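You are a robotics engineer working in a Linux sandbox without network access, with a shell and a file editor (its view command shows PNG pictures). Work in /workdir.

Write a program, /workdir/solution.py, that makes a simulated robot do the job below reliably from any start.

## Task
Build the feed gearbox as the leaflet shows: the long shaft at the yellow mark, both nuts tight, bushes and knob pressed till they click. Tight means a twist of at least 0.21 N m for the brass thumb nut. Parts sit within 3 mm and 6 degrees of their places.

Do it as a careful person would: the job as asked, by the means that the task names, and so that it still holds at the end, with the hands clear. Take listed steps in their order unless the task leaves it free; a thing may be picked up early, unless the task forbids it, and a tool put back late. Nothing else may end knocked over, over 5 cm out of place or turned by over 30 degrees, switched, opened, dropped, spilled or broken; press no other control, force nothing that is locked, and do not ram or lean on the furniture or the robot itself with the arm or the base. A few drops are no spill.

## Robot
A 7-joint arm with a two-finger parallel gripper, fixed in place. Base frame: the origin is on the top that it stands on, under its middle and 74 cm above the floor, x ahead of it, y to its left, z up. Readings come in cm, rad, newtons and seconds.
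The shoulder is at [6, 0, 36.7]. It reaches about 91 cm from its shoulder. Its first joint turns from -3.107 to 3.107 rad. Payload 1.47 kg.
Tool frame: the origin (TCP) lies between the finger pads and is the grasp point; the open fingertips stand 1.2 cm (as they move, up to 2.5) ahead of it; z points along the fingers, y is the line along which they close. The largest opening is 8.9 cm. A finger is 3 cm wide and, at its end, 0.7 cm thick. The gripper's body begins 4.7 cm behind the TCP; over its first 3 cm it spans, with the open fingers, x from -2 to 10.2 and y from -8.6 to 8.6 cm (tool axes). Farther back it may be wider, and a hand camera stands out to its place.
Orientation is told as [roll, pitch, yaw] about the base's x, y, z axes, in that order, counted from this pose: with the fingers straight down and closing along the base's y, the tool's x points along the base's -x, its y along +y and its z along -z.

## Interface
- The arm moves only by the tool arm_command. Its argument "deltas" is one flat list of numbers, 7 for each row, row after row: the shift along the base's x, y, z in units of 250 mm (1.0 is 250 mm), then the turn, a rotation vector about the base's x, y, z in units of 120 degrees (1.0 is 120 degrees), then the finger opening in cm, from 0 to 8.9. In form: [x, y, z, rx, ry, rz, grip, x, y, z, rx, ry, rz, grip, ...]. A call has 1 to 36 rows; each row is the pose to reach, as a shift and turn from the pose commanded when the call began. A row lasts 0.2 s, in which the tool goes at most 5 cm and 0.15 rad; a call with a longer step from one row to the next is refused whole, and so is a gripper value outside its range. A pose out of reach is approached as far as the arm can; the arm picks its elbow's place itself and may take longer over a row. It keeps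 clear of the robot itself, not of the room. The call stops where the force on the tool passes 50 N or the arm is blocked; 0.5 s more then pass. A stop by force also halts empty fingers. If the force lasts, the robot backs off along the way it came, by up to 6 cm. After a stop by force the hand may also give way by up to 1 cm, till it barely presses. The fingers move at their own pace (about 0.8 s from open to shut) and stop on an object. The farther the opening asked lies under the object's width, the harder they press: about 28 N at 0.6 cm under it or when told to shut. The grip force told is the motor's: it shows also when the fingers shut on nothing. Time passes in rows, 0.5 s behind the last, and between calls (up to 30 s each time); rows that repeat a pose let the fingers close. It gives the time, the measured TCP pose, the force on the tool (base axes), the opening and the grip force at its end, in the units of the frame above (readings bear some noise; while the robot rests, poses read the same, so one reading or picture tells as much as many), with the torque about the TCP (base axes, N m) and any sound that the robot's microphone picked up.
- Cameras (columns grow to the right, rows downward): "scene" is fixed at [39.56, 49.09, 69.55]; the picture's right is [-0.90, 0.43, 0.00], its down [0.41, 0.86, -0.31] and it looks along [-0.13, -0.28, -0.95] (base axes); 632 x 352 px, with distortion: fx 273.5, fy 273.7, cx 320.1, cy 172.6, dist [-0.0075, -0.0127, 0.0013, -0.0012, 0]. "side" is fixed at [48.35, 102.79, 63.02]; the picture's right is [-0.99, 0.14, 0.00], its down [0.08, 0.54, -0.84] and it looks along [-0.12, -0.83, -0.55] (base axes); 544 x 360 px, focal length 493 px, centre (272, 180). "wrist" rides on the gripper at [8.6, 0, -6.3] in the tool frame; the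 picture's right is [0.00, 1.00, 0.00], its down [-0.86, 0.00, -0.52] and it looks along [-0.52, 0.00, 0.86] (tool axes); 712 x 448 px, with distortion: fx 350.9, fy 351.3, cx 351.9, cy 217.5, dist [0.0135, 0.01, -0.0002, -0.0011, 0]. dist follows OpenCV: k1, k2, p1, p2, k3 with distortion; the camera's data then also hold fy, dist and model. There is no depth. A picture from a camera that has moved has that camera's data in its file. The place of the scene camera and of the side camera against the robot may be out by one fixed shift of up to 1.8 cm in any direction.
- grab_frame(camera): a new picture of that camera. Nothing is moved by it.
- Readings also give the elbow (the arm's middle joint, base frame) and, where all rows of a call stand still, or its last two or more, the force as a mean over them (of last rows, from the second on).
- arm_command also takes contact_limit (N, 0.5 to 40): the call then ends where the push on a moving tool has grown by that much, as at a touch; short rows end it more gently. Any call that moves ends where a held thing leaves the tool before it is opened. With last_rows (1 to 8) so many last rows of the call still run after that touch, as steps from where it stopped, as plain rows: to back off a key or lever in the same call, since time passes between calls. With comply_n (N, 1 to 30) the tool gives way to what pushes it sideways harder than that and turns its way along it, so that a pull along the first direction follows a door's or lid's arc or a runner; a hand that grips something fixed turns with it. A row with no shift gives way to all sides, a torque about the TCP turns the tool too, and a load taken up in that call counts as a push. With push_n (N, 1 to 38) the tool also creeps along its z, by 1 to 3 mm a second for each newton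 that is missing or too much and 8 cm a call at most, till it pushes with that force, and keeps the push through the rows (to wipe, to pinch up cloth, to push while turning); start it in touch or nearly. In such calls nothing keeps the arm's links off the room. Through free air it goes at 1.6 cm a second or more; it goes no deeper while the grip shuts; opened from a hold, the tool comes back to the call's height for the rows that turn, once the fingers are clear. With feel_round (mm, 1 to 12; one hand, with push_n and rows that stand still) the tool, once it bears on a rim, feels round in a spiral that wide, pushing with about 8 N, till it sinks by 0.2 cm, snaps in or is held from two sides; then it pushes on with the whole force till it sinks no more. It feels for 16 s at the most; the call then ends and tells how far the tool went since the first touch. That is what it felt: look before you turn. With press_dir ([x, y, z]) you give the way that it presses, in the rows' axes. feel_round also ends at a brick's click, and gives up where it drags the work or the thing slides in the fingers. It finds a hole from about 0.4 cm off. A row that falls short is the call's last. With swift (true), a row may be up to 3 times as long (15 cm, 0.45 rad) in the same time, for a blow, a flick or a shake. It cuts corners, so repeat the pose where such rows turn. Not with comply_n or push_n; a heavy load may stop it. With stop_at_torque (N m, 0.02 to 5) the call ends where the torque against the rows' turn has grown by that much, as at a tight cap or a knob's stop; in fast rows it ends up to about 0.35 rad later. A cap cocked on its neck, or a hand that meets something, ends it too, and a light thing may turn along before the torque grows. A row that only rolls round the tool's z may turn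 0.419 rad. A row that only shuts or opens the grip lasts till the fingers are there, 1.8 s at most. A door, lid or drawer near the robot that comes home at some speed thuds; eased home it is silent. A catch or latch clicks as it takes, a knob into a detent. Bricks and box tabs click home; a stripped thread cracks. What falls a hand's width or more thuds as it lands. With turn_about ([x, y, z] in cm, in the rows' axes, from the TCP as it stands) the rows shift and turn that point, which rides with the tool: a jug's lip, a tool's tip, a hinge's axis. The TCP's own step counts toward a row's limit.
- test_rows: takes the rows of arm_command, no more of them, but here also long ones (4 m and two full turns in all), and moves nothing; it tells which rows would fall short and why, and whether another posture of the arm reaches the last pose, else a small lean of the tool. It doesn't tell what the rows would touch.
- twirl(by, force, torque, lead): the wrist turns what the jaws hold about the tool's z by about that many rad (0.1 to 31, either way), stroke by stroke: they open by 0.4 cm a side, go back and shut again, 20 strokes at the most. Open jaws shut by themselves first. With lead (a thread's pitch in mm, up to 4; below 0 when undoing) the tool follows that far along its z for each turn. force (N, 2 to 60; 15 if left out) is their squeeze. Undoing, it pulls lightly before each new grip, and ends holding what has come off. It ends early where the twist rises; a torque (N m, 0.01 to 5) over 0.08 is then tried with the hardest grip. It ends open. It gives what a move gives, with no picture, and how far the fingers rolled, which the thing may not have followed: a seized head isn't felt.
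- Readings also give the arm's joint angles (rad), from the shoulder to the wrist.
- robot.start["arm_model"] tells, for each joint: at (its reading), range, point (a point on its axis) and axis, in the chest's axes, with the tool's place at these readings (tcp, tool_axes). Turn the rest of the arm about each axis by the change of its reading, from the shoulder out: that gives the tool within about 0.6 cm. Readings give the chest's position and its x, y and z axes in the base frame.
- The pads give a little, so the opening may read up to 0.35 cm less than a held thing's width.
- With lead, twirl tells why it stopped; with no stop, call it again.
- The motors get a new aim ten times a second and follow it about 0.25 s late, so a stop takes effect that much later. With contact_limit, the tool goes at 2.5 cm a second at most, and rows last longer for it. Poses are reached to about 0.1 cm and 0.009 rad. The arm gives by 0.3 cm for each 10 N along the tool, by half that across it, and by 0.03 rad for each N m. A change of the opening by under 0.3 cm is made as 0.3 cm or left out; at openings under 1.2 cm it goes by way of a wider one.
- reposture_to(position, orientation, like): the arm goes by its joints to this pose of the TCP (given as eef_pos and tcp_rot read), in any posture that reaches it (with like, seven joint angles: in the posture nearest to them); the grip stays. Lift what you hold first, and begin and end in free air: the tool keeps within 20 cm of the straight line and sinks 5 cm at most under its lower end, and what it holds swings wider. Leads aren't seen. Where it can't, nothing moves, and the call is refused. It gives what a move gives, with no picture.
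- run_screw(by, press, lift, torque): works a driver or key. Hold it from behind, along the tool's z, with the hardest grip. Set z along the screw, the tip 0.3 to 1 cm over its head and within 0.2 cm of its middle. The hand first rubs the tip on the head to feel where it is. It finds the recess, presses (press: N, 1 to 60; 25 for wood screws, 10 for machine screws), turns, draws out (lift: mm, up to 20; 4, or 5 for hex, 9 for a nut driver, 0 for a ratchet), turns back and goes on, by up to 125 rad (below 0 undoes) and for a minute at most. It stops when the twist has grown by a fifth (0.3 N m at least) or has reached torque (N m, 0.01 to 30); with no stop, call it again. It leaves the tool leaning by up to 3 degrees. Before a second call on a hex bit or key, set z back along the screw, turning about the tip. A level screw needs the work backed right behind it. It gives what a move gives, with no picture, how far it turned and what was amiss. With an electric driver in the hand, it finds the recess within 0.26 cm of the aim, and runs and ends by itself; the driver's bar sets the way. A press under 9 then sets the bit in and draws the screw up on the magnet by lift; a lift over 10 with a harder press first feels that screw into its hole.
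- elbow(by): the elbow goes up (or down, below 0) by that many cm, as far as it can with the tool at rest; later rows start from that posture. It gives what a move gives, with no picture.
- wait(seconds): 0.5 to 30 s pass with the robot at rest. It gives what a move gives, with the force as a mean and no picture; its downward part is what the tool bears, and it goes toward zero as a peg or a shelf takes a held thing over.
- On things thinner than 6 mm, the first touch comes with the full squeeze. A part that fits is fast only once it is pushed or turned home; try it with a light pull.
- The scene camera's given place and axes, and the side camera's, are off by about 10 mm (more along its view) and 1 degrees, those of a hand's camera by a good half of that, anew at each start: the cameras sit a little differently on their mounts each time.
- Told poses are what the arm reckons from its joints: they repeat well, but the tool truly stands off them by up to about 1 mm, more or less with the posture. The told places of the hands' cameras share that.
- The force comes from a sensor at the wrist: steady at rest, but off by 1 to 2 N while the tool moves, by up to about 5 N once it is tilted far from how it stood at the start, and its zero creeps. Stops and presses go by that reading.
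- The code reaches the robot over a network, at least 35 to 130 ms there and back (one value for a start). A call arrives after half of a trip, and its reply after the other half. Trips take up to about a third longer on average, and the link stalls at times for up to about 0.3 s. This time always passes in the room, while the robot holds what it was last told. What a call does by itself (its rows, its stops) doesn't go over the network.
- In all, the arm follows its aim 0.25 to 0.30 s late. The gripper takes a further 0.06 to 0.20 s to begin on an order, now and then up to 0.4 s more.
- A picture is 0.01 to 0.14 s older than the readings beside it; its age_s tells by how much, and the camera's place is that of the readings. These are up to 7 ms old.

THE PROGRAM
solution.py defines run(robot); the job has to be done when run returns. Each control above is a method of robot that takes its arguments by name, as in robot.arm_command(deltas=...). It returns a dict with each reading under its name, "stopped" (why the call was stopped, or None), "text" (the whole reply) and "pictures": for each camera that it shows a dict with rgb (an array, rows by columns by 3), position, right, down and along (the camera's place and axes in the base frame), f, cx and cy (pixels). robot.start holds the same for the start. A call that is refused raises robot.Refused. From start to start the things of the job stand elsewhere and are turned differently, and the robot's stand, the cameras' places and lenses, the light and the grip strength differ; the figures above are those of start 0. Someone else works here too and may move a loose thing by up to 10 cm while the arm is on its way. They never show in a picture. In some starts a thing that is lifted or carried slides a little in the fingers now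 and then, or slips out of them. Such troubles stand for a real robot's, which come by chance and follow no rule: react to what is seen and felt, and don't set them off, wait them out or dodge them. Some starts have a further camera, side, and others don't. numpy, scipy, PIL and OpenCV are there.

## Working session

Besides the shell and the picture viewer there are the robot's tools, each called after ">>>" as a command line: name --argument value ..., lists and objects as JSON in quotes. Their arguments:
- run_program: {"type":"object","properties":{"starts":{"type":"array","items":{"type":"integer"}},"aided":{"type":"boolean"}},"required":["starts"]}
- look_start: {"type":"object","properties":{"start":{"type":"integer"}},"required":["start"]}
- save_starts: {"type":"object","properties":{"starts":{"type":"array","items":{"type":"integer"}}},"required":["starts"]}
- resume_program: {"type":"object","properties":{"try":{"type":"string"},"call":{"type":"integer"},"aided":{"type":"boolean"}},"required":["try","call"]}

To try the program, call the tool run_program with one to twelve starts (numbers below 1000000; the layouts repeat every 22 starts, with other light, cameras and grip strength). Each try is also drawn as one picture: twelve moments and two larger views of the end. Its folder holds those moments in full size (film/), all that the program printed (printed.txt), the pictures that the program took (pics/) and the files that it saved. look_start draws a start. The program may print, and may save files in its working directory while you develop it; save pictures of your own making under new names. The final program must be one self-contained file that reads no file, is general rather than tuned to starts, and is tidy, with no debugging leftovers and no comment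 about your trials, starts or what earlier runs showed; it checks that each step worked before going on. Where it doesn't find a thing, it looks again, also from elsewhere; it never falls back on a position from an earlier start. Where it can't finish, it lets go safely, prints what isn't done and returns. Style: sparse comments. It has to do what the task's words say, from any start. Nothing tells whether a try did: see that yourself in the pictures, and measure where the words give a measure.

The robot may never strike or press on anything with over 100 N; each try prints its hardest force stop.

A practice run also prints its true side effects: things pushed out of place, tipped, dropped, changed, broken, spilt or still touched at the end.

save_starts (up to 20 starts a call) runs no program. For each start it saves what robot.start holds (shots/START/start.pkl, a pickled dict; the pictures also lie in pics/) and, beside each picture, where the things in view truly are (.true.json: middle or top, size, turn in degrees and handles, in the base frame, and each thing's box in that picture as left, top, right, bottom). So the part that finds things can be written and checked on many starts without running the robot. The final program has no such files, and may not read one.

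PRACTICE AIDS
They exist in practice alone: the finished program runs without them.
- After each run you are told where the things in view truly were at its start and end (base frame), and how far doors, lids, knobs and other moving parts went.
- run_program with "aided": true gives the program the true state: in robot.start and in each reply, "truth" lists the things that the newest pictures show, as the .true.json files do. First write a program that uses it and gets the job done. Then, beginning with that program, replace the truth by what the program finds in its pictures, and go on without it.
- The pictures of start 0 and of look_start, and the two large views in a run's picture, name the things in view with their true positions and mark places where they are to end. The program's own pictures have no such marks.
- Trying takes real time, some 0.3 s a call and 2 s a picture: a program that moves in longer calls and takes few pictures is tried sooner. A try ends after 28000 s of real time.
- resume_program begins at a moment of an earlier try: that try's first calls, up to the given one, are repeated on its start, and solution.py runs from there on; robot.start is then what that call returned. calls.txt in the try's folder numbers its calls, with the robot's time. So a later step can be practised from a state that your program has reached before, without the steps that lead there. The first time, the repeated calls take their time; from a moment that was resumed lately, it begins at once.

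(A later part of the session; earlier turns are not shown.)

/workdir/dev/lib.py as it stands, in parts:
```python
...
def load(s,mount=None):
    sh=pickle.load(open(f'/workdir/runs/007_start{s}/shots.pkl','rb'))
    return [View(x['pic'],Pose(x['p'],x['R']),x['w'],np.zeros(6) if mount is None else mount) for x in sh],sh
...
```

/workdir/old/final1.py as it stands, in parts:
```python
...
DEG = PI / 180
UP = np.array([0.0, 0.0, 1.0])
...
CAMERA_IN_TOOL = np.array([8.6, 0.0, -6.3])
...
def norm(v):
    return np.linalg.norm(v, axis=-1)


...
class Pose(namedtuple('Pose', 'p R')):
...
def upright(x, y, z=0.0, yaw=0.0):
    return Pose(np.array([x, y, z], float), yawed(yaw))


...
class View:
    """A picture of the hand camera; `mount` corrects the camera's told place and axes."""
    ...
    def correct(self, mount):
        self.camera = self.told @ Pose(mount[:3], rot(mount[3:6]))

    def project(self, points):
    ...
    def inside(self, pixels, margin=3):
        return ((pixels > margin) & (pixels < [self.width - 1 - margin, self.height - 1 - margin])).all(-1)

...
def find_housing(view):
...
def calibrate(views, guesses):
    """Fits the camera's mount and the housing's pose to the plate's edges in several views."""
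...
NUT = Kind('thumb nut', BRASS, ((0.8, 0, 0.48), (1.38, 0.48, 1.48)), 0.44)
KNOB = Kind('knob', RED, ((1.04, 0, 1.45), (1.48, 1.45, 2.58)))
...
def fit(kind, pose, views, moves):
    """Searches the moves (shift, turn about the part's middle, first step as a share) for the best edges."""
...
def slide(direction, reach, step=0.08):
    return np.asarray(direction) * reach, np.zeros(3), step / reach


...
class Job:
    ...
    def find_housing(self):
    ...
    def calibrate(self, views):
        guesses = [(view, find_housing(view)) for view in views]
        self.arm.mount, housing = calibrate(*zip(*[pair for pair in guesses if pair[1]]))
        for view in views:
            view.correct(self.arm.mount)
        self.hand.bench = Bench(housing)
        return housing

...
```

>>> run_program --starts '[20,21,88,90,93,97]'

```text
start 20: the program ran to its end; ended at 1780 s after 827 calls; force stops 0; side effects: none; picture: runs/029_start20/film.png
truly, at the start (base frame, cm): long gear shaft middle [72.4, -15.5, 5.1], turned -180.0 degrees; shaft washer middle [30.4, -15.5, 2.1], turned -180.0 degrees; short gear shaft middle [77.2, -15.5, 4.1], turned -180.0 degrees; shaft washer middle [24.9, -15.5, 2.1], turned -180.0 degrees; short gear shaft middle [67.6, -15.5, 4.1], turned -180.0 degrees; shaft washer middle [19.4, -15.5, 2.1], turned -180.0 degrees; small gear middle [34.4, 2.5, 0.8], turned 4.0 degrees; large gear middle [17.8, 1.2, 0.8], turned 165.0 degrees; small gear middle [74.0, -5.0, 0.8], turned 31.0 degrees; large gear middle [30.0, -6.1, 0.8], turned 65.0 degrees; gear spacer middle [55.7, -15.2, 0.8], turned 134.0 degrees; gear spacer middle [50.0, 10.0, 0.8], turned -122.0 degrees; gear bridge middle [54.6, 1.6,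 0.5], turned 173.0 degrees; flanged bush middle [81.5, 0.9, 1.2], turned 127.0 degrees; flanged bush middle [64.3, -11.0, 1.2], turned 12.0 degrees; flanged bush middle [65.8, -6.1, 1.2], turned 10.0 degrees
truly, at the end (base frame, cm): long gear shaft middle [52.9, -7.5, 5.5], turned -126.0 degrees; shaft washer middle [52.8, -7.5, 6.7], turned -166.0 degrees; short gear shaft middle [44.9, -7.5, 4.5], turned -164.0 degrees; shaft washer middle [48.9, -7.5, 6.7], turned -156.0 degrees; short gear shaft middle [48.9, -7.5, 4.5], turned 177.0 degrees; shaft washer middle [44.8, -7.5, 6.7], turned -146.0 degrees; small gear middle [52.9, -7.5, 4.1], turned 53.0 degrees; large gear middle [44.9, -7.5, 5.7], turned 137.0 degrees; small gear middle [48.9, -7.5, 5.7], turned -4.0 degrees; large gear middle [48.8, -7.5, 4.1], turned -3.0 degrees; gear spacer middle [44.9, -7.5, 4.1], turned 134.0 degrees; gear spacer middle [52.9, -7.5, 5.7], turned -147.0 degrees; gear bridge middle [48.8, -7.5, 7.5], turned 180.0 degrees; flanged bush middle [44.9, -7.5, 2.2], turned 112.0 degrees; flanged bush middle [52.9, -7.5, 2.2], turned 47.0 degrees; flanged bush middle [48.9, -7.5, 2.2], turned 5.0 degrees
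Trying the large gear again, as the large gear does not go into its place.
Trying the large gear again, as the large gear is not where it was.
The gearbox is built.

start 21: the program ran to its end; ended at 1530 s after 738 calls; force stops 0; side effects: none; picture: runs/029_start21/film.png
truly, at the start (base frame, cm): long gear shaft middle [62.2, 40.3, 5.1], turned -135.0 degrees; shaft washer middle [32.5, 10.6, 2.1], turned -135.0 degrees; short gear shaft middle [65.6, 43.7, 4.1], turned -135.0 degrees; shaft washer middle [28.6, 6.7, 2.1], turned -135.0 degrees; short gear shaft middle [58.8, 36.9, 4.1], turned -135.0 degrees; shaft washer middle [24.7, 2.8, 2.1], turned -135.0 degrees; small gear middle [24.9, 19.1, 0.8], turned -154.0 degrees; large gear middle [21.4, 10.0, 0.8], turned -109.0 degrees; small gear middle [39.1, 53.7, 0.8], turned -97.0 degrees; large gear middle [41.4, 19.1, 0.8], turned -172.0 degrees; gear spacer middle [36.6, 35.7, 0.8], turned -138.0 degrees; gear spacer middle [22.7, -1.0, 0.8], turned -17.0 degrees; gear bridge middle [32.2, 37.1, 0.5], turned -135.0 degrees; flanged bush middle [57.7, 56.8, 1.2], turned -47.0 degrees; flanged bush middle [53.1, 35.8, 1.2], turned -99.0 degrees; flanged bush middle [49.8, 31.6, 1.2], turned 161.0 degrees
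truly, at the end (base frame, cm): long gear shaft middle [42.8, 32.2, 5.5], turned -105.0 degrees; shaft washer middle [42.7, 32.2, 6.7], turned -110.0 degrees; short gear shaft middle [37.1, 26.5, 4.5], turned -106.0 degrees; shaft washer middle [39.9, 29.3, 6.7], turned -61.0 degrees; short gear shaft middle [39.9, 29.3, 4.5], turned -107.0 degrees; shaft washer middle [37.0, 26.5, 6.7], turned -99.0 degrees; small gear middle [42.8, 32.2, 4.1], turned -165.0 degrees; large gear middle [37.0, 26.5, 5.7], turned -106.0 degrees; small gear middle [39.9, 29.3, 5.7], turned -108.0 degrees; large gear middle [39.9, 29.3, 4.1], turned -108.0 degrees; gear spacer middle [37.1, 26.5, 4.1], turned 137.0 degrees; gear spacer middle [42.8, 32.2, 5.7], turned -12.0 degrees; gear bridge middle [39.9, 29.3, 7.5], turned -135.0 degrees; flanged bush middle [37.1, 26.5, 2.2], turned -46.0 degrees; flanged bush middle [39.9, 29.4, 2.2], turned -104.0 degrees; flanged bush middle [42.8, 32.2, 2.2], turned -114.0 degrees
Trying the bush again, as the bush does not go into its place.
The gearbox is built.

start 88: the program ran to its end; ended at 1531 s after 685 calls; force stops 0; side effects: none; picture: runs/029_start88/film.png
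truly, at the start (base frame, cm): long gear shaft middle [62.2, 33.2, 5.1], turned -135.0 degrees; shaft washer middle [32.5, 3.5, 2.1], turned -135.0 degrees; short gear shaft middle [65.6, 36.6, 4.0], turned -135.0 degrees; shaft washer middle [28.6, -0.3, 2.1], turned -135.0 degrees; short gear shaft middle [58.8, 29.9, 4.0], turned -135.0 degrees; shaft washer middle [24.7, -4.2, 2.1], turned -135.0 degrees; small gear middle [26.5, 18.8, 0.8], turned -117.0 degrees; large gear middle [18.2, 5.5, 0.8], turned -172.0 degrees; small gear middle [48.3, 35.8, 0.8], turned 136.0 degrees; large gear middle [37.9, 7.8, 0.8], turned -36.0 degrees; gear spacer middle [44.4, 19.3, 0.8], turned -43.0 degrees; gear spacer middle [54.4, 17.6, 0.8], turned 134.0 degrees; gear bridge middle [32.4, 33.4, 0.5], turned -162.0 degrees; flanged bush middle [68.9, 46.2, 1.2], turned 105.0 degrees; flanged bush middle [57.7, 38.2, 1.2], turned -163.0 degrees; flanged bush middle [48.9, 23.5, 1.2], turned 72.0 degrees
truly, at the end (base frame, cm): long gear shaft middle [42.8, 25.1, 5.5], turned -120.0 degrees; shaft washer middle [42.8, 25.1, 6.7], turned -114.0 degrees; short gear shaft middle [37.1, 19.5, 4.4], turned -120.0 degrees; shaft washer middle [39.9, 22.2, 6.7], turned -104.0 degrees; short gear shaft middle [39.9, 22.3, 4.5], turned -113.0 degrees; shaft washer middle [37.1, 19.4, 6.7], turned -93.0 degrees; small gear middle [42.8, 25.1, 4.1], turned 120.0 degrees; large gear middle [37.1, 19.5, 5.7], turned -122.0 degrees; small gear middle [39.9, 22.3, 5.7], turned 129.0 degrees; large gear middle [39.9, 22.3, 4.1], turned 9.0 degrees; gear spacer middle [37.1, 19.4, 4.1], turned -112.0 degrees; gear spacer middle [42.7, 25.1, 5.7], turned 144.0 degrees; gear bridge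 middle [39.9, 22.2, 7.5], turned -135.0 degrees; flanged bush middle [37.1, 19.5, 2.2], turned 100.0 degrees; flanged bush middle [39.9, 22.3, 2.2], turned -144.0 degrees; flanged bush middle [42.8, 25.1, 2.2], turned 142.0 degrees
Trying the spacer again, as the spacer is not where it was.
The gearbox is built.

start 90: the program ran to its end; ended at 1360 s after 641 calls; force stops 0; side effects: none; picture: runs/029_start90/film.png
truly, at the start (base frame, cm): long gear shaft middle [62.2, 33.2, 5.1], turned -135.0 degrees; shaft washer middle [32.5, 3.5, 2.1], turned -135.0 degrees; short gear shaft middle [65.6, 36.6, 4.0], turned -135.0 degrees; shaft washer middle [28.6, -0.3, 2.1], turned -135.0 degrees; short gear shaft middle [58.8, 29.9, 4.0], turned -135.0 degrees; shaft washer middle [24.7, -4.2, 2.1], turned -135.0 degrees; small gear middle [20.3, 14.9, 0.8], turned 152.0 degrees; large gear middle [23.3, 5.3, 0.8], turned -60.0 degrees; small gear middle [51.1, 35.0, 0.8], turned 18.0 degrees; large gear middle [29.6, 10.9, 0.8], turned -117.0 degrees; gear spacer middle [31.4, 46.5, 0.8], turned -165.0 degrees; gear spacer middle [44.6, 18.9, 0.8], turned -124.0 degrees; gear bridge middle [32.3, 32.2, 0.5], turned -172.0 degrees; flanged bush middle [72.1, 36.1, 1.2], turned -139.0 degrees; flanged bush middle [49.9, 40.9, 1.2], turned -132.0 degrees; flanged bush middle [51.7, 16.0, 1.2], turned -127.0 degrees
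truly, at the end (base frame, cm): long gear shaft middle [42.8, 25.1, 5.5], turned -120.0 degrees; shaft washer middle [42.8, 25.1, 6.7], turned -125.0 degrees; short gear shaft middle [37.1, 19.4, 4.4], turned -124.0 degrees; shaft washer middle [39.9, 22.3, 6.7], turned -124.0 degrees; short gear shaft middle [39.9, 22.3, 4.5], turned -117.0 degrees; shaft washer middle [37.1, 19.4, 6.7], turned -93.0 degrees; small gear middle [39.9, 22.3, 5.7], turned 123.0 degrees; large gear middle [37.1, 19.4, 5.7], turned -64.0 degrees; small gear middle [42.8, 25.1, 4.1], turned 0.0 degrees; large gear middle [39.9, 22.3, 4.1], turned -117.0 degrees; gear spacer middle [42.8, 25.2, 5.7], turned 165.0 degrees; gear spacer middle [37.1, 19.4, 4.1], turned 126.0 degrees; gear bridge middle [40.0, 22.3, 7.5], turned -135.0 degrees; flanged bush middle [37.1, 19.5, 2.2], turned -141.0 degrees; flanged bush middle [39.9, 22.3, 2.2], turned -142.0 degrees; flanged bush middle [42.8, 25.1, 2.2], turned -106.0 degrees
Trying the bush again, as the bush is not where it was.
The gearbox is built.

start 93: the program ran to its end; ended at 1350 s after 616 calls; force stops 0; side effects: none; picture: runs/029_start93/film.png
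truly, at the start (base frame, cm): long gear shaft middle [72.4, -15.5, 5.1], turned 180.0 degrees; shaft washer middle [30.4, -15.5, 2.1], turned 180.0 degrees; short gear shaft middle [77.2, -15.5, 4.1], turned 180.0 degrees; shaft washer middle [24.9, -15.5, 2.1], turned 180.0 degrees; short gear shaft middle [67.6, -15.5, 4.1], turned 180.0 degrees; shaft washer middle [19.4, -15.5, 2.1], turned 180.0 degrees; small gear middle [32.6, 8.2, 0.8], turned -177.0 degrees; large gear middle [20.1, -6.0, 0.8], turned -163.0 degrees; small gear middle [51.4, 10.4, 0.8], turned 12.0 degrees; large gear middle [32.4, -7.4, 0.8], turned 132.0 degrees; gear spacer middle [75.1, 7.1, 0.8], turned -53.0 degrees; gear spacer middle [27.9, 0.7, 0.8], turned 166.0 degrees; gear bridge middle [44.0, 1.1, 0.5], turned 179.0 degrees; flanged bush middle [75.5, -5.5, 1.2], turned 91.0 degrees; flanged bush middle [71.2, -5.8, 1.2], turned -2.0 degrees; flanged bush middle [62.6, -1.7, 1.2], turned 95.0 degrees
truly, at the end (base frame, cm): long gear shaft middle [52.9, -7.5, 5.5], turned -166.0 degrees; shaft washer middle [52.8, -7.5, 6.7], turned -156.0 degrees; short gear shaft middle [44.8, -7.5, 4.5], turned -166.0 degrees; shaft washer middle [48.8, -7.5, 6.7], turned -157.0 degrees; short gear shaft middle [48.9, -7.5, 4.5], turned -168.0 degrees; shaft washer middle [44.8, -7.5, 6.7], turned -145.0 degrees; small gear middle [48.9, -7.5, 5.7], turned 132.0 degrees; large gear middle [44.8, -7.6, 5.7], turned -106.0 degrees; small gear middle [52.9, -7.5, 4.1], turned 15.0 degrees; large gear middle [48.9, -7.5, 4.1], turned 72.0 degrees; gear spacer middle [52.9, -7.5, 5.7], turned -78.0 degrees; gear spacer middle [44.8, -7.5, 4.1], turned 166.0 degrees; gear bridge middle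 [48.8, -7.5, 7.5], turned 180.0 degrees; flanged bush middle [44.9, -7.5, 2.2], turned 78.0 degrees; flanged bush middle [48.9, -7.5, 2.2], turned -7.0 degrees; flanged bush middle [52.9, -7.5, 2.2], turned 81.0 degrees
Trying the bush again, as the bush is not where it was.
The gearbox is built.

start 97: the program ran to its end; ended at 1497 s after 645 calls; force stops 0; side effects: none; picture: runs/029_start97/film.png
truly, at the start (base frame, cm): long gear shaft middle [65.7, 36.7, 5.1], turned -135.0 degrees; shaft washer middle [36.0, 7.0, 2.1], turned -135.0 degrees; short gear shaft middle [69.1, 40.1, 4.1], turned -135.0 degrees; shaft washer middle [32.1, 3.1, 2.1], turned -135.0 degrees; short gear shaft middle [62.3, 33.3, 4.1], turned -135.0 degrees; shaft washer middle [28.2, -0.8, 2.1], turned -135.0 degrees; small gear middle [24.1, 20.8, 0.8], turned -84.0 degrees; large gear middle [22.8, 5.7, 0.8], turned -113.0 degrees; small gear middle [47.6, 51.1, 0.8], turned 97.0 degrees; large gear middle [27.8, 11.7, 0.8], turned -135.0 degrees; gear spacer middle [43.6, 55.0, 0.8], turned -100.0 degrees; gear spacer middle [44.7, 17.1, 0.8], turned 176.0 degrees; gear bridge middle [39.6, 38.1, 0.5], turned 33.0 degrees; flanged bush middle [70.6, 30.5, 1.2], turned -132.0 degrees; flanged bush middle [56.8, 33.5, 1.2], turned -170.0 degrees; flanged bush middle [51.7, 26.4, 1.2], turned 96.0 degrees
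truly, at the end (base frame, cm): long gear shaft middle [46.2, 28.6, 5.5], turned -120.0 degrees; shaft washer middle [46.3, 28.6, 6.7], turned -45.0 degrees; short gear shaft middle [40.6, 22.9, 4.5], turned -119.0 degrees; shaft washer middle [43.4, 25.7, 6.7], turned -56.0 degrees; short gear shaft middle [43.4, 25.7, 4.5], turned -117.0 degrees; shaft washer middle [40.6, 22.9, 6.7], turned -76.0 degrees; small gear middle [46.2, 28.6, 4.1], turned -120.0 degrees; large gear middle [40.6, 22.9, 5.7], turned -119.0 degrees; small gear middle [43.4, 25.7, 5.7], turned 63.0 degrees; large gear middle [43.4, 25.7, 4.1], turned -117.0 degrees; gear spacer middle [46.2, 28.6, 5.7], turned -130.0 degrees; gear spacer middle [40.5, 22.9, 4.1], turned 112.0 degrees; gear bridge middle [43.4, 25.7, 7.5], turned 45.0 degrees; flanged bush middle [40.6, 22.9, 2.2], turned -142.0 degrees; flanged bush middle [43.4, 25.7, 2.2], turned -141.0 degrees; flanged bush middle [46.2, 28.6, 2.2], turned -4.0 degrees
Trying the thumb nut again, as the thumb nut did not come tight.
The gearbox is built.
```

View /workdir/runs/029_start97/film.png

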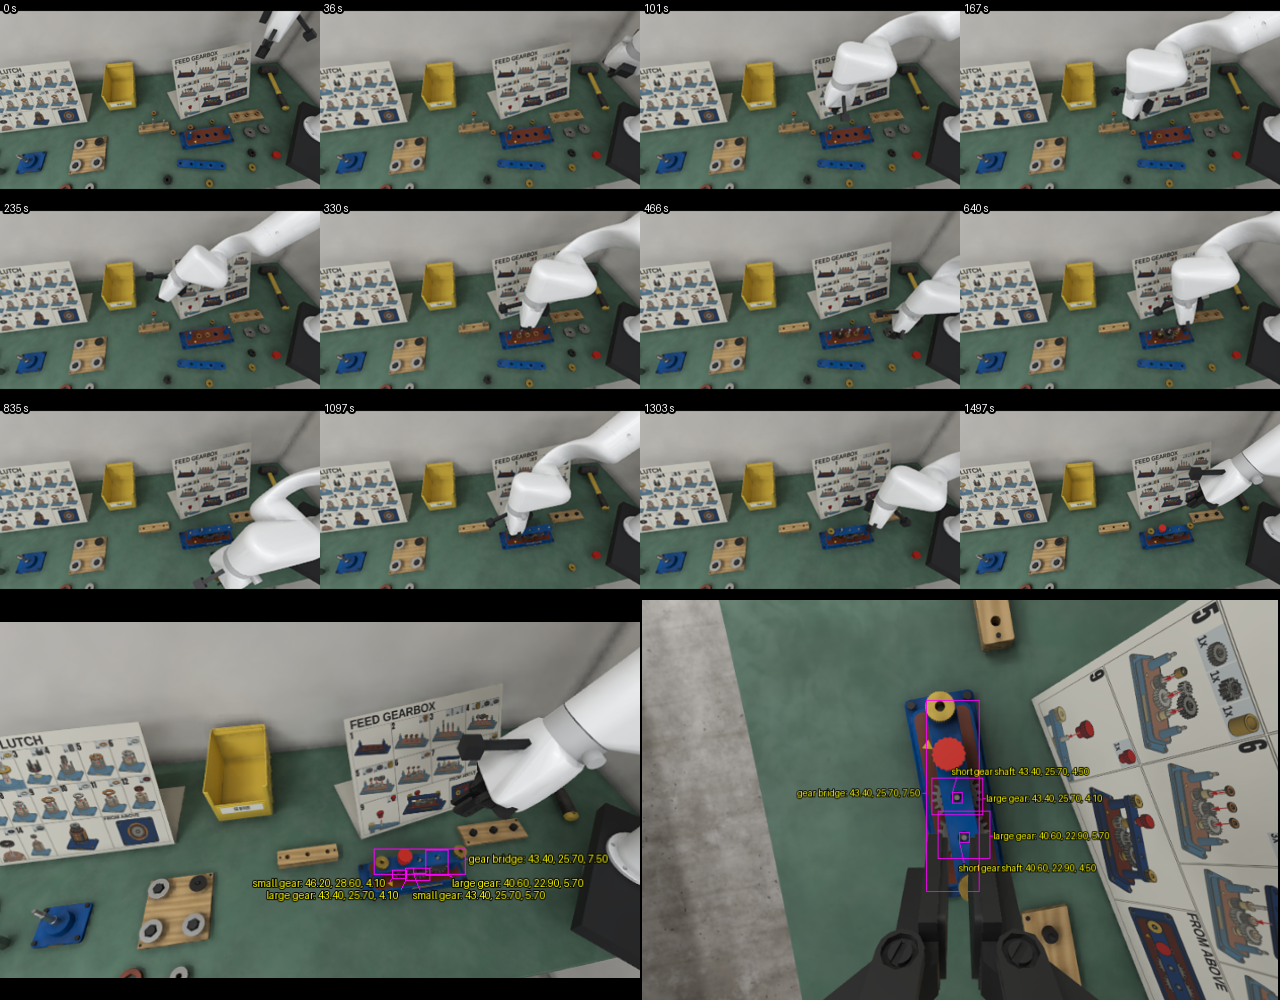

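```bash
cd /workdir; ls runs/029_start97 runs/029_start97/film; ls runs/029_start97/pics | tail -5; head -5 runs/029_start97/calls.txt | cut -c1-250; for s in 20 21 88 90 93 97; do echo == $s; grep -n "twirl" runs/029_start$s/calls.txt | cut -c1-260; done
```

```text
runs/029_start97:
calls.txt
film
film.png
pics
printed.txt
solution.py

runs/029_start97/film:
00_0s.png
01_36s.png
02_101s.png
03_167s.png
04_235s.png
05_330s.png
06_466s.png
07_640s.png
08_835s.png
09_1097s.png
10_1303s.png
11_1497s.png
676_wrist.png
684_wrist.json
684_wrist.png
703_wrist.json
703_wrist.png
1 2.8 s arm_command
2 4.0 s arm_command
3 7.5 s reposture_to
4 8.5 s arm_command
5 8.5 s grab_frame
== 20
759:759 1423.6 s twirl
760:760 1483.4 s twirl
761:761 1545.7 s twirl
784:784 1639.4 s twirl
785:785 1718.4 s twirl
== 21
673:673 1223.9 s twirl
674:674 1299.6 s twirl
697:697 1394.1 s twirl
698:698 1472.0 s twirl
== 88
620:620 1220.1 s twirl
621:621 1289.2 s twirl
644:644 1386.0 s twirl
645:645 1462.1 s twirl
== 90
577:577 1074.5 s twirl
578:578 1142.2 s twirl
601:601 1235.1 s twirl
602:602 1303.6 s twirl
== 93
518:518 986.1 s twirl
519:519 1053.8 s twirl
542:542 1148.0 s twirl
543:543 1225.0 s twirl
== 97
488:488 904.4 s twirl
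489:489 976.6 s twirl
490:490 1036.8 s twirl
491:491 1097.3 s twirl
547:547 1205.1 s twirl
570:570 1302.9 s twirl
571:571 1371.5 s twirl
```

```bash
cd /workdir; ls runs/029_start97/pics | grep png | tail -32 | tr '\n' ' '; sed -n '478,580p' runs/029_start97/calls.txt | grep -vE "arm_command" | tr '\n' ';'; cat runs/029_start97/printed.txt | tail -5; cat runs/029_start97/pics/703_wrist.json
```

```text
527_wrist.png 536_wrist.png 555_wrist.png 558_wrist.png 561_wrist.png 564_wrist.png 567_wrist.png 570_wrist.png 573_wrist.png 576_wrist.png 579_wrist.png 582_wrist.png 585_wrist.png 588_wrist.png 592_wrist.png 595_wrist.png 600_wrist.png 607_wrist.png 610_wrist.png 616_wrist.png 624_wrist.png 634_wrist.png 637_wrist.png 642_wrist.png 658_wrist.png 661_wrist.png 664_wrist.png 667_wrist.png 671_wrist.png 676_wrist.png 684_wrist.png 703_wrist.png 483 836.8 s reposture_to;485 837.9 s grab_frame;488 904.4 s twirl;489 976.6 s twirl;490 1036.8 s twirl;491 1097.3 s twirl;498 1108.8 s reposture_to;500 1109.8 s grab_frame;501 1112.5 s reposture_to;503 1113.5 s grab_frame;504 1115.4 s reposture_to;506 1116.5 s grab_frame;507 1118.1 s reposture_to;509 1119.1 s grab_frame;510 1121.0 s reposture_to;512 1122.8 s grab_frame;513 1124.5 s reposture_to;515 1125.6 s grab_frame;516 1127.1 s reposture_to;518 1128.1 s grab_frame;519 1131.4 s reposture_to;521 1132.5 s grab_frame;522 1138.2 s reposture_to;524 1139.3 s grab_frame;525 1140.6 s reposture_to;527 1141.6 s grab_frame;528 1150.5 s reposture_to;530 1151.5 s grab_frame;531 1153.7 s reposture_to;533 1154.7 s grab_frame;534 1157.0 s reposture_to;536 1158.1 s grab_frame;537 1160.4 s reposture_to;539 1161.4 s grab_frame;540 1171.4 s reposture_to;544 1176.2 s grab_frame;547 1205.1 s twirl;551 1208.2 s grab_frame;552 1212.0 s reposture_to;554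 1213.0 s grab_frame;555 1216.3 s reposture_to;559 1223.3 s grab_frame;565 1233.5 s reposture_to;567 1235.3 s grab_frame;570 1302.9 s twirl;571 1371.5 s twirl;575 1374.9 s grab_frame;576 1381.0 s reposture_to;578 1382.0 s grab_frame;579 1393.8 s reposture_to;Trying the thumb nut again, as the thumb nut did not come tight.
The gearbox is built.
{"position": [44.58, 26.72, 38.2], "right": [0.5675, -0.8234, 0.0002], "down": [-0.8229, -0.5671, 0.0378], "along": [-0.031, -0.0216, -0.9993], "f": 350.9, "cx": 351.9, "cy": 217.5, "fy": 351.3, "dist": [0.0135, 0.01, -0.0002, -0.0011, 0], "model": "radial", "age_s": 0.034}
```

```bash
cd /workdir; cat > dev/m2.py <<'EOF'
import sys,cv2,numpy as np
run=sys.argv[1]; ims=[]
for n in sys.argv[2:]:
    im=cv2.imread(f'/workdir/runs/{run}/pics/{int(n):03d}_wrist.png'); im=np.uint8(255*(im/255)**.7); cv2.putText(im,n,(2,16),0,.6,(0,255,255),2); ims.append(im)
while len(ims)%2: ims.append(ims[0]*0)
cv2.imwrite('/workdir/v/show.png',np.vstack([np.hstack(ims[i:i+2]) for i in range(0,len(ims),2)]))
EOF
python dev/m2.py 029_start97 585 588 600 607 634 684
```

```text
(no output)
```

View /workdir/v/show.png

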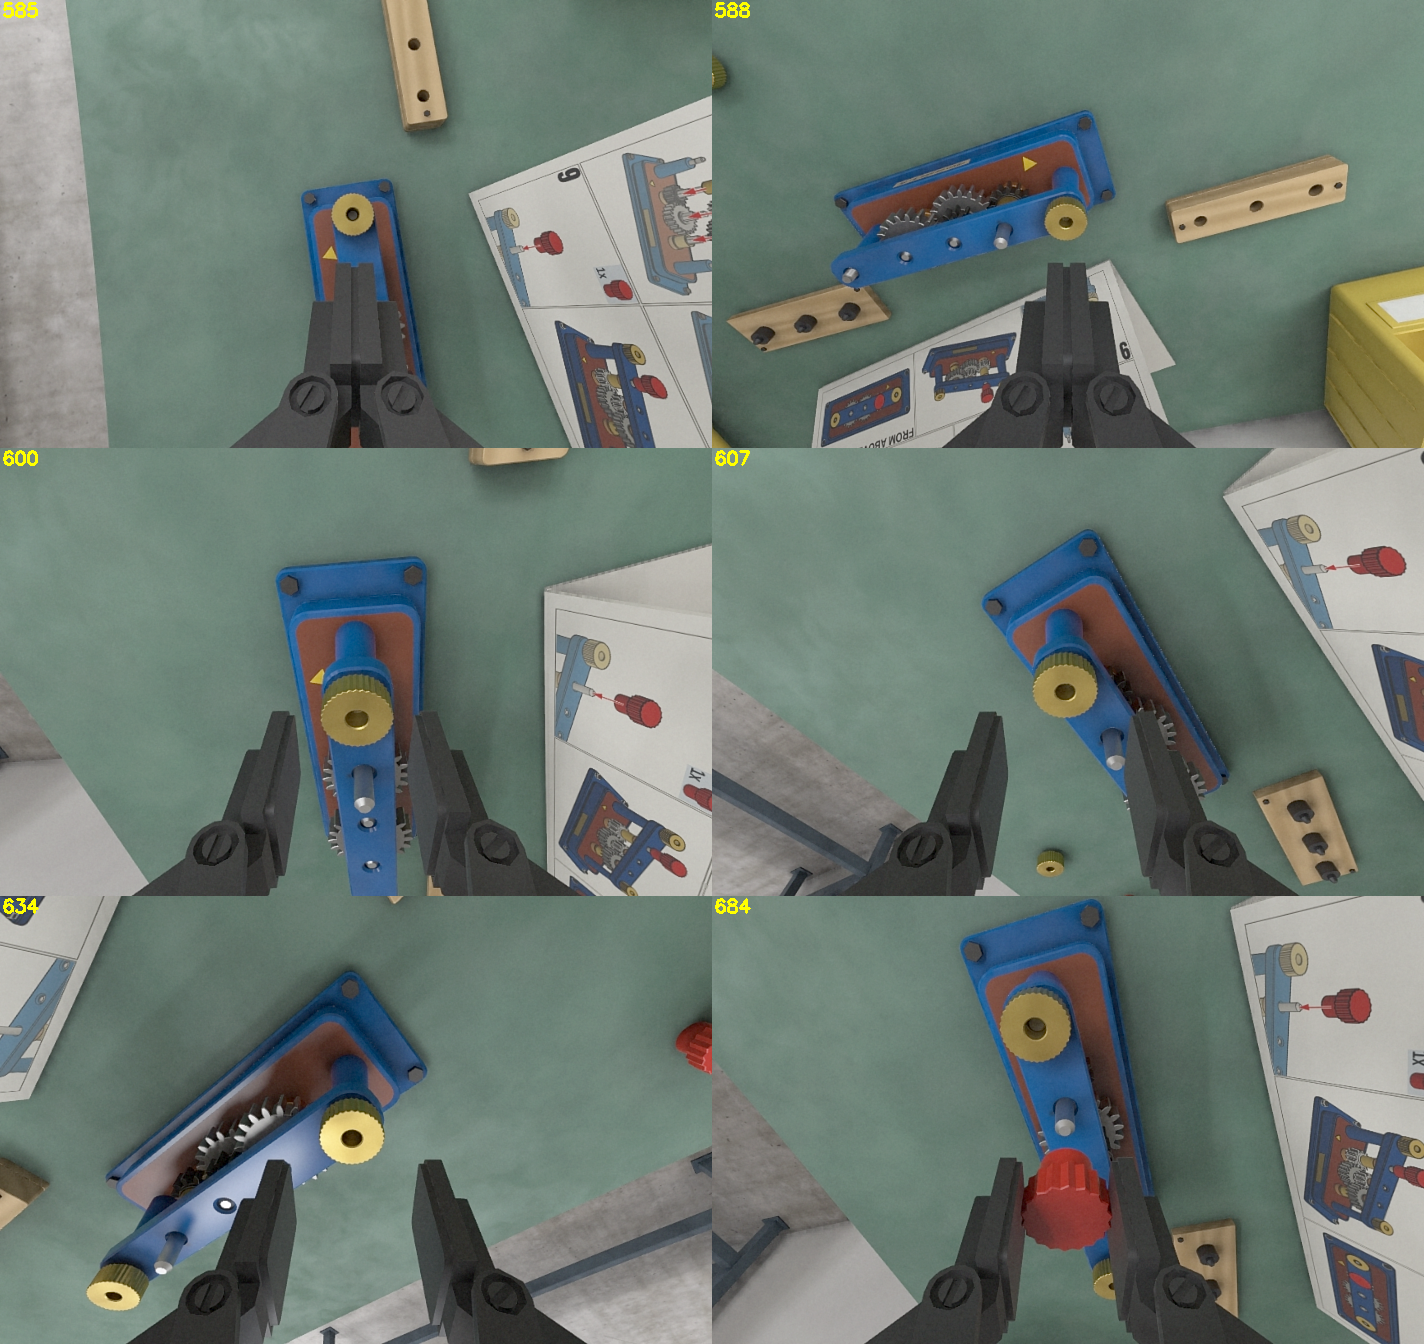

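```bash
cd /workdir; cat > solution.py <<'EOF'
def run(robot):
    print(robot.start['text'])
    for i in range(6):
        o = robot.twirl(by=31, force=15, torque=0.3, lead=1.25)
        print(i, [l for l in o['text'].split('\n') if not l.startswith(('joint', 'elbow', 'chest'))])
        robot.grab_frame(camera='wrist')
        if o['stopped']: break
EOF
grep -A12 "twirl" runs/026_start76/log.txt | grep -E "twir" | cut -c1-330; grep -hE "^#[0-9]+ twir" runs/026_*/log.txt runs/023_*/log.txt | sed -E 's/\{.*\}//' | cut -c1-260 | head -50
```

```text
#698 twir  t1326 p[57.45, -7.53, 11.33] yaw-26.1 F[0.2, 0.3, -0.4] Tz-0.01 w4.19 q0.5 0.6 -0.7 2.0 0.6 0.7 3.0 fingers rolled: 19.024 | strokes: 7
#699 twir  t1404 p[57.63, -7.58, 10.99] yaw157.7 F[-0.1, 0.2, -0.3] Tz-0.01 w4.19 q fingers rolled: 13.945 | strokes: 8 | stopped: the twist at the wrist rose to the torque asked for
#722 twir  t1500 p[40.27, -7.51, 11.33] yaw5.0 F[0.1, 0.1, -0.2] Tz-0.03 w4.19 q0.2 0.1 -0.3 2.7 0.1 0.4 2.8 fingers rolled: 18.5 | strokes: 7
#723 twir  t1577 p[40.35, -7.54, 10.99] yaw146.3 F[0.0, 0.0, 0.0] Tz-0.03 w4.19 q fingers rolled: 14.382 | strokes: 8 | stopped: the twist at the wrist rose to the torque asked for
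#527 twir  t1026 p[46.0, 35.46, 11.28] yaw24.2 F[0.3, 0.2, 0.7] Tz0.0 w4.2 q1.3 0.7 -0.6 2.0 0.6 0.7 3.1 fingers rolled: 19.199 | strokes: 7
#528 twir  t1103 p[46.03, 35.41, 11.05] yaw143.8 F[0.7, 0.3, 0.5] Tz0.0 w4.2 q fingers rolled: 13.945 | strokes: 8 | stopped: the twist at the wrist rose to the torque asked for
#683 twir  t1428 p[33.91, 23.29, 11.32] yaw54.9 F[0.7, 0.2, 0.9] Tz-0.01 w4.2 q fingers rolled: 18.675 | strokes: 7
#684 twir  t1496 p[33.92, 23.24, 10.94] yaw169.0 F[0.5, 0.2, 0.9] Tz-0.01 w4.2 q0.5 0.1 0.2 2.6 -0.0 0.4 0.9 fingers rolled: 14.312 | strokes: 7 | stopped: the twist at the wrist rose to the torque asked for
#535 twir  t1012 p[49.42, 31.82, 11.3] yaw20.6 F[-0.2, 0.2, -0.2] Tz0.0 w4.2 q1.2 0.7 -0.6 1.9 0.5 0.7 3.1 fingers rolled: 19.024 | strokes: 7
#536 twir  t1081 p[49.51, 31.95, 11.03] yaw83.0 F[-0.1, 0.5, 0.4] Tz0.0 w4.2 q1.0 0.6 -0.3 1.9 0.3 0.7 2.1 fingers rolled: 14.416 | strokes: 7 | stopped: the twist at the wrist rose to the torque asked for
#591 twir  t1238 p[37.33, 19.64, 11.18] yaw49.6 F[-0.3, 0.2, 0.7] Tz0.0 w4.2 q fingers rolled: 18.5 | strokes: 7
#592 twir  t1299 p[37.3, 19.61, 10.84] yaw49.6 F[-0.2, 0.0, 0.6] Tz-0.01 w4.2 q fingers rolled: 15.708 | strokes: 6
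#593 twir  t1376 p[37.58, 19.63, 10.52] yaw170.7 F[0.1, 0.3, 0.5] Tz0.0 w4.16 q fingers rolled: 12.915 | strokes: 7 | stopped: the twist at the wrist rose to the torque asked for
#542 twir  t1040 p[57.43, -7.51, 11.26] yaw-25.5 F[-0.2, -0.3, -0.5] Tz0.01 w4.19 q0.5 0.6 -0.7 2.0 0.6 0.7 3.0 fingers rolled: 19.024 | strokes: 7
#543 twir  t1120 p[57.53, -7.51, 11.04] yaw41.0 F[0.1, -0.3, -0.5] Tz0.01 w4.19 q0.3 0.6 -0.5 2.0 0.4 0.7 2.0 fingers rolled: 14.905 | strokes: 8
#544 twir  t1178 p[57.55, -7.67, 11.02] yaw118.2 F[0.1, -0.1, -0.3] Tz0.0 w4.19 q0.1 0.5 -0.2 2.0 0.2 0.6 0.8 fingers rolled: 7.4 | strokes: 6 | stopped: the twist at the wrist rose to the torque asked for
#567 twir  t1272 p[40.24, -7.49, 11.33] yaw4.4 F[-0.2, -0.1, -0.6] Tz0.01 w4.19 q0.2 0.1 -0.4 2.7 0.1 0.3 2.8 fingers rolled: 18.5 | strokes: 7
#568 twir  t1343 p[40.43, -7.48, 11.04] yaw6.7 F[-0.1, -0.2, -0.3] Tz0.01 w4.19 q0.7 0.2 -0.8 2.7 0.3 0.4 2.6 fingers rolled: 15.638 | strokes: 7
#569 twir  t1364 p[40.48, -7.55, 11.01] yaw166.6 F[-0.3, 0.0, -0.4] Tz0.01 w4.19 q0.2 0.1 -0.4 2.7 0.1 0.4 -0.0 fingers rolled: 0.279 | strokes: 2 | stopped: the twist at the wrist rose to the torque asked for
#1149 twir  t1996 p[45.97, 28.31, 11.35] yaw19.7 F[-0.1, 0.0, -0.2] Tz-0.01 w4.2 q1.2 0.5 -0.6 2.1 0.5 0.6 3.1 fingers rolled: 19.024 | strokes: 7
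#1150 twir  t2065 p[46.04, 28.4, 11.06] yaw97.1 F[-0.1, -0.2, 0.1] Tz-0.01 w4.2 q0.9 0.5 -0.3 2.1 0.2 0.6 1.9 fingers rolled: 14.155 | strokes: 7 | stopped: the twist at the wrist rose to the torque asked for
#1173 twir  t2160 p[33.84, 16.13, 11.3] yaw60.2 F[-0.3, -0.4, -0.1] Tz-0.01 w4.2 q fingers rolled: 18.326 | strokes: 7
#1174 twir  t2230 p[33.86, 16.2, 11.05] yaw83.0 F[0.0, 0.0, 0.3] Tz-0.01 w4.16 q0.4 0.0 0.2 2.8 0.0 0.3 2.2 fingers rolled: 14.992 | strokes: 7 | stopped: the twist at the wrist rose to the torque asked for
#492 twir  t984 p[45.99, 28.36, 11.3] yaw19.7 F[-0.1, -0.2, 0.5] Tz0.02 w4.19 q1.2 0.5 -0.6 2.1 0.5 0.6 3.1 fingers rolled: 19.024 | strokes: 7
#493 twir  t1061 p[46.01, 28.36, 11.06] yaw-156.1 F[-0.4, -0.4, 0.6] Tz0.01 w4.19 q fingers rolled: 13.91 | strokes: 8 | stopped: the twist at the wrist rose to the torque asked for
#516 twir  t1159 p[33.93, 16.21, 11.17] yaw60.1 F[-0.3, -0.2, 0.3] Tz0.01 w4.19 q fingers rolled: 18.326 | strokes: 7
#517 twir  t1237 p[33.92, 16.15, 10.88] yaw-157.2 F[-0.1, -0.1, 0.8] Tz0.0 w4.19 q0.3 0.1 0.3 2.8 0.0 0.3 0.1 fingers rolled: 14.8 | strokes: 8 | stopped: the twist at the wrist rose to the torque asked for
#801 twir  t1458 p[57.53, -7.51, 11.4] yaw-26.3 F[0.9, 0.2, 0.5] Tz-0.03 w4.2 q0.5 0.7 -0.7 2.0 0.6 0.7 3.0 fingers rolled: 19.024 | strokes: 7
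#802 twir  t1534 p[57.53, -7.55, 11.23] yaw176.9 F[0.5, 0.1, 0.1] Tz-0.04 w4.2 q fingers rolled: 13.928 | strokes: 8 | stopped: the twist at the wrist rose to the torque asked for
#989 twir  t2251 p[46.03, 28.4, 11.39] yaw19.5 F[0.8, -0.1, -0.4] Tz0.02 w4.2 q1.2 0.5 -0.6 2.1 0.5 0.6 3.1 fingers rolled: 19.024 | strokes: 7
#990 twir  t2321 p[46.01, 28.44, 11.11] yaw107.5 F[0.9, -0.1, -0.2] Tz0.02 w4.2 q0.9 0.5 -0.3 2.2 0.2 0.6 1.7 fingers rolled: 13.963 | strokes: 7 | stopped: the twist at the wrist rose to the torque asked for
#1014 twir  t2423 p[33.87, 16.21, 11.26] yaw60.0 F[0.9, 0.2, -0.3] Tz0.03 w4.2 q fingers rolled: 18.326 | strokes: 7
#1015 twir  t2494 p[33.89, 16.23, 10.94] yaw82.5 F[0.9, 0.0, -0.5] Tz0.02 w4.2 q fingers rolled: 14.992 | strokes: 7 | stopped: it turns too hard, or the strokes slip, at about 0.28 N m
#1066 twir  t2607 p[33.93, 16.27, 11.19] yaw-133.6 F[0.8, 0.0, -0.5] Tz0.02 w4.2 q fingers rolled: 2.653 | strokes: 4 | stopped: the twist at the wrist rose to the torque asked for
#1046 twir  t1885 p[57.54, -7.48, 11.2] yaw-26.1 F[-0.4, -0.3, -1.3] Tz-0.02 w4.19 q0.5 0.6 -0.7 2.0 0.6 0.7 3.0 fingers rolled: 19.024 | strokes: 7
#1047 twir  t1964 p[57.71, -7.59, 10.98] yaw152.3 F[-0.4, -0.1, -1.4] Tz-0.01 w4.19 q0.0 0.5 -0.2 2.0 0.1 0.6 0.3 fingers rolled: 13.91 | strokes: 8 | stopped: the twist at the wrist rose to the torque asked for
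#1070 twir  t2060 p[40.31, -7.56, 11.35] yaw4.9 F[-0.2, -0.3, -1.4] Tz0.0 w4.19 q0.2 0.1 -0.4 2.7 0.1 0.4 2.7 fingers rolled: 18.5 | strokes: 7
#1071 twir  t2131 p[40.48, -7.49, 11.03] yaw23.0 F[-0.1, -0.6, -1.4] Tz-0.01 w4.19 q0.2 0.1 -0.4 2.7 0.1 0.3 2.4 fingers rolled: 15.376 | strokes: 7
#1072 twir  t2184 p[40.52, -7.46, 10.94] yaw-155.0 F[-0.3, -0.7, -1.6] Tz-0.01 w4.19 q fingers rolled: 5.864 | strokes: 5 | stopped: it turns too hard, or the strokes slip, at about 0.28 N m
#1123 twir  t2286 p[40.46, -7.57, 11.18] yaw158.7 F[-0.1, -0.4, -1.6] Tz-0.02 w4.19 q fingers rolled: 3.019 | strokes: 4 | stopped: the twist at the wrist rose to the torque asked for
```

>>> resume_program --try "029_start97" --call 487

```text
start 97: the program ran to its end; ended at 975 s after 4 calls; force stops 0; side effects: none; picture: runs/030_start97/film.png
truly, at the start (base frame, cm): long gear shaft middle [65.7, 36.7, 5.1], turned -135.0 degrees; shaft washer middle [36.0, 7.0, 2.1], turned -135.0 degrees; short gear shaft middle [69.1, 40.1, 4.1], turned -135.0 degrees; shaft washer middle [32.1, 3.1, 2.1], turned -135.0 degrees; short gear shaft middle [62.3, 33.3, 4.1], turned -135.0 degrees; shaft washer middle [28.2, -0.8, 2.1], turned -135.0 degrees; small gear middle [24.1, 20.8, 0.8], turned -84.0 degrees; large gear middle [22.8, 5.7, 0.8], turned -113.0 degrees; small gear middle [47.6, 51.1, 0.8], turned 97.0 degrees; large gear middle [27.8, 11.7, 0.8], turned -135.0 degrees; gear spacer middle [43.6, 55.0, 0.8], turned -100.0 degrees; gear spacer middle [44.7, 17.1, 0.8], turned 176.0 degrees; gear bridge middle [39.6, 38.1, 0.5], turned 33.0 degrees; flanged bush middle [70.6, 30.5, 1.2], turned -132.0 degrees; flanged bush middle [56.8, 33.5, 1.2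], turned -170.0 degrees; flanged bush middle [51.7, 26.4, 1.2], turned 96.0 degrees
truly, at the end (base frame, cm): long gear shaft middle [46.2, 28.6, 5.5], turned -120.0 degrees; shaft washer middle [46.2, 28.6, 6.7], turned -44.0 degrees; short gear shaft middle [40.6, 22.9, 4.5], turned -119.0 degrees; shaft washer middle [43.4, 25.8, 6.7], turned -56.0 degrees; short gear shaft middle [43.4, 25.7, 4.5], turned -117.0 degrees; shaft washer middle [40.6, 22.9, 6.7], turned -75.0 degrees; small gear middle [46.2, 28.6, 4.1], turned -120.0 degrees; large gear middle [40.5, 22.9, 5.7], turned -119.0 degrees; small gear middle [43.4, 25.7, 5.7], turned 63.0 degrees; large gear middle [43.4, 25.7, 4.1], turned -117.0 degrees; gear spacer middle [46.2, 28.6, 5.7], turned -130.0 degrees; gear spacer middle [40.5, 22.9, 4.1], turned 111.0 degrees; gear bridge middle [43.4, 25.8, 7.5], turned 45.0 degrees; flanged bush middle [40.6, 22.9, 2.2], turned -142.0 degrees; flanged bush middle [43.4, 25.7, 2.2], turned -141.0 degrees; flanged bush middle [46.2, 28.6, 2.2], turned -4.0 degrees
clock: 844.2
eef_pos: [49.47, 31.81, 11.61]
tcp_rot: [0.0, 0.0, -2.615]
force: [-0.4, -0.2, 1.1]
wrist_torque: [0.05, -0.06, 0.0]
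gripper_width: 2.81
grip_force: 20.2
joint angles: [0.618, 0.541, 0.014, 1.96, -0.012, 0.642, 0.113]
elbow: [21.89, 11.42, 59.1]
joints allow a turn about the tool's z of: [3.665, -3.84]
chest position: [0.0, -0.01, 36.71]
chest axes: [[1.0, 0.0, 0.0], [0.0, 1.0, 0.0], [0.0, 0.0, 1.0]]
stopped in row 5: the force on the tool changed by as much as was asked; the commanded pose now lies on the row's line, as far along as the tool got
0 ['clock: 907.1', 'eef_pos: [49.42, 31.84, 11.16]', 'tcp_rot: [-0.009, 0.005, 0.34]', 'force: [-0.3, -0.1, 0.9]', 'mean force: [-0.4, -0.09, 0.78]', 'wrist_torque: [0.01, -0.06, 0.0]', 'gripper_width: 4.2', 'grip_force: 0.0', 'fingers rolled: 19.024', 'strokes: 7']
1 ['clock: 975.4', 'eef_pos: [49.51, 31.86, 10.97]', 'tcp_rot: [0.01, 0.012, 2.046]', 'force: [-0.1, -0.6, 1.0]', 'mean force: [-0.11, -0.6, 0.97]', 'wrist_torque: [0.09, -0.02, 0.01]', 'gripper_width: 4.2', 'grip_force: 0.2', 'fingers rolled: 13.788', 'strokes: 7', 'stopped: the twist at the wrist rose to the torque asked for']
```

```bash
cd /workdir; cp old/final1.py solution.py; cat > dev/v1.py <<'EOF'
exec(open('/workdir/dev/lib.py').read())
import json,os
def views(run):
    out=[]
    for f in sorted(glob.glob(f'/workdir/runs/{run}/pics/*_wrist.png'),key=lambda f:int(os.path.basename(f).split('_')[0])):
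        pic=json.load(open(f[:-3]+'json')); pic['rgb']=cv2.imread(f)[...,::-1]
        cam=np.array([pic[k] for k in ('right','down','along')]).T
        R=cam@np.array([[0,1,0],[-.857,0,-.515],[-.515,0,.857]]); u,_,vt=np.linalg.svd(R); R=u@vt
        v=View(pic,Pose(np.array(pic['position'])-R@CAMERA_IN_TOOL,R),3.0,np.zeros(6)); v.n=int(os.path.basename(f).split('_')[0]); out.append(v)
    return out
if __name__=='__main__':
  for run in sys.argv[1:]:
    V=views(run); G=[(v,find_housing(v)) for v in V[:16]]
    m,h=calibrate(*zip(*[p for p in G if p[1]]))
    for v in V: v.correct(m)
    print(run,h.p.round(2),round(h.yaw/DEG,1))
    for kind,at,z in ((NUT,8.5,8.0),(NUT,-8.5,8.0),(KNOB,A,8.72)):
        pose=h@upright(at,0,z); res=[]
        for v in V[-(32 if kind is NUT else 1):]:
            d=v.camera.p-pose.p
            if norm(d)<40 and v.inside(v.project(pose.p),30):
                p,s=fit(kind,pose,[v],[slide(UP,0.8,0.04)])
                if s>0.35 and (norm(d[:2])>0.4*d[2] or kind is KNOB): res.append(f'{v.n}:{p.p[2]:.2f}({s:.2f})')
        print('  ',kind.name,at,' '.join(res))
EOF
python dev/v1.py 029_start97 029_start20 029_start21 029_start88 029_start90 029_start93
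```

```text
029_start97 [43.38 25.86  0.  ] 45.0
   thumb nut 8.5 558:8.03(0.76) 573:8.17(0.84) 588:7.83(0.75) 592:7.83(0.81) 595:8.00(0.82) 600:7.78(0.73) 607:7.79(0.77) 634:7.99(0.68) 658:8.06(0.67) 664:7.92(0.51) 671:8.04(0.60)
   thumb nut -8.5 582:7.16(0.47) 634:7.82(0.76) 667:8.10(0.71) 684:8.04(0.52)
   knob 4.0 703:8.09(0.80)
029_start20 [48.98 -7.57  0.  ] 0.0
   thumb nut 8.5 826:7.89(0.67)
   thumb nut -8.5 851:8.08(0.69) 868:8.05(0.49)
   knob 4.0 889:8.25(0.81)
029_start21 [39.87 29.33  0.  ] 45.0
   thumb nut 8.5 737:7.92(0.76)
   thumb nut -8.5 763:8.06(0.70) 779:8.00(0.58)
   knob 4.0 799:8.36(0.81)
029_start88 [39.92 22.16  0.  ] 44.9
   thumb nut 8.5 673:7.16(0.35) 683:8.05(0.74) 725:7.79(0.61)
   thumb nut -8.5 709:8.06(0.67)
   knob 4.0 745:8.14(0.82)
029_start90 [39.95 22.36  0.  ] 45.0
   thumb nut 8.5 636:7.99(0.74)
   thumb nut -8.5 662:8.07(0.63) 665:7.92(0.70) 678:8.03(0.37)
   knob 4.0 697:8.65(0.79)
029_start93 [48.89 -7.62  0.  ] 0.0
   thumb nut 8.5 576:8.04(0.73) 626:8.04(0.47) 632:7.96(0.48) 639:8.07(0.46)
   thumb nut -8.5 602:8.15(0.71) 635:8.09(0.71) 652:8.05(0.39)
   knob 4.0 672:8.44(0.82)
```

```bash
cd /workdir; cmp solution.py runs/029_start97/solution.py && echo same
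```

```text
same
```

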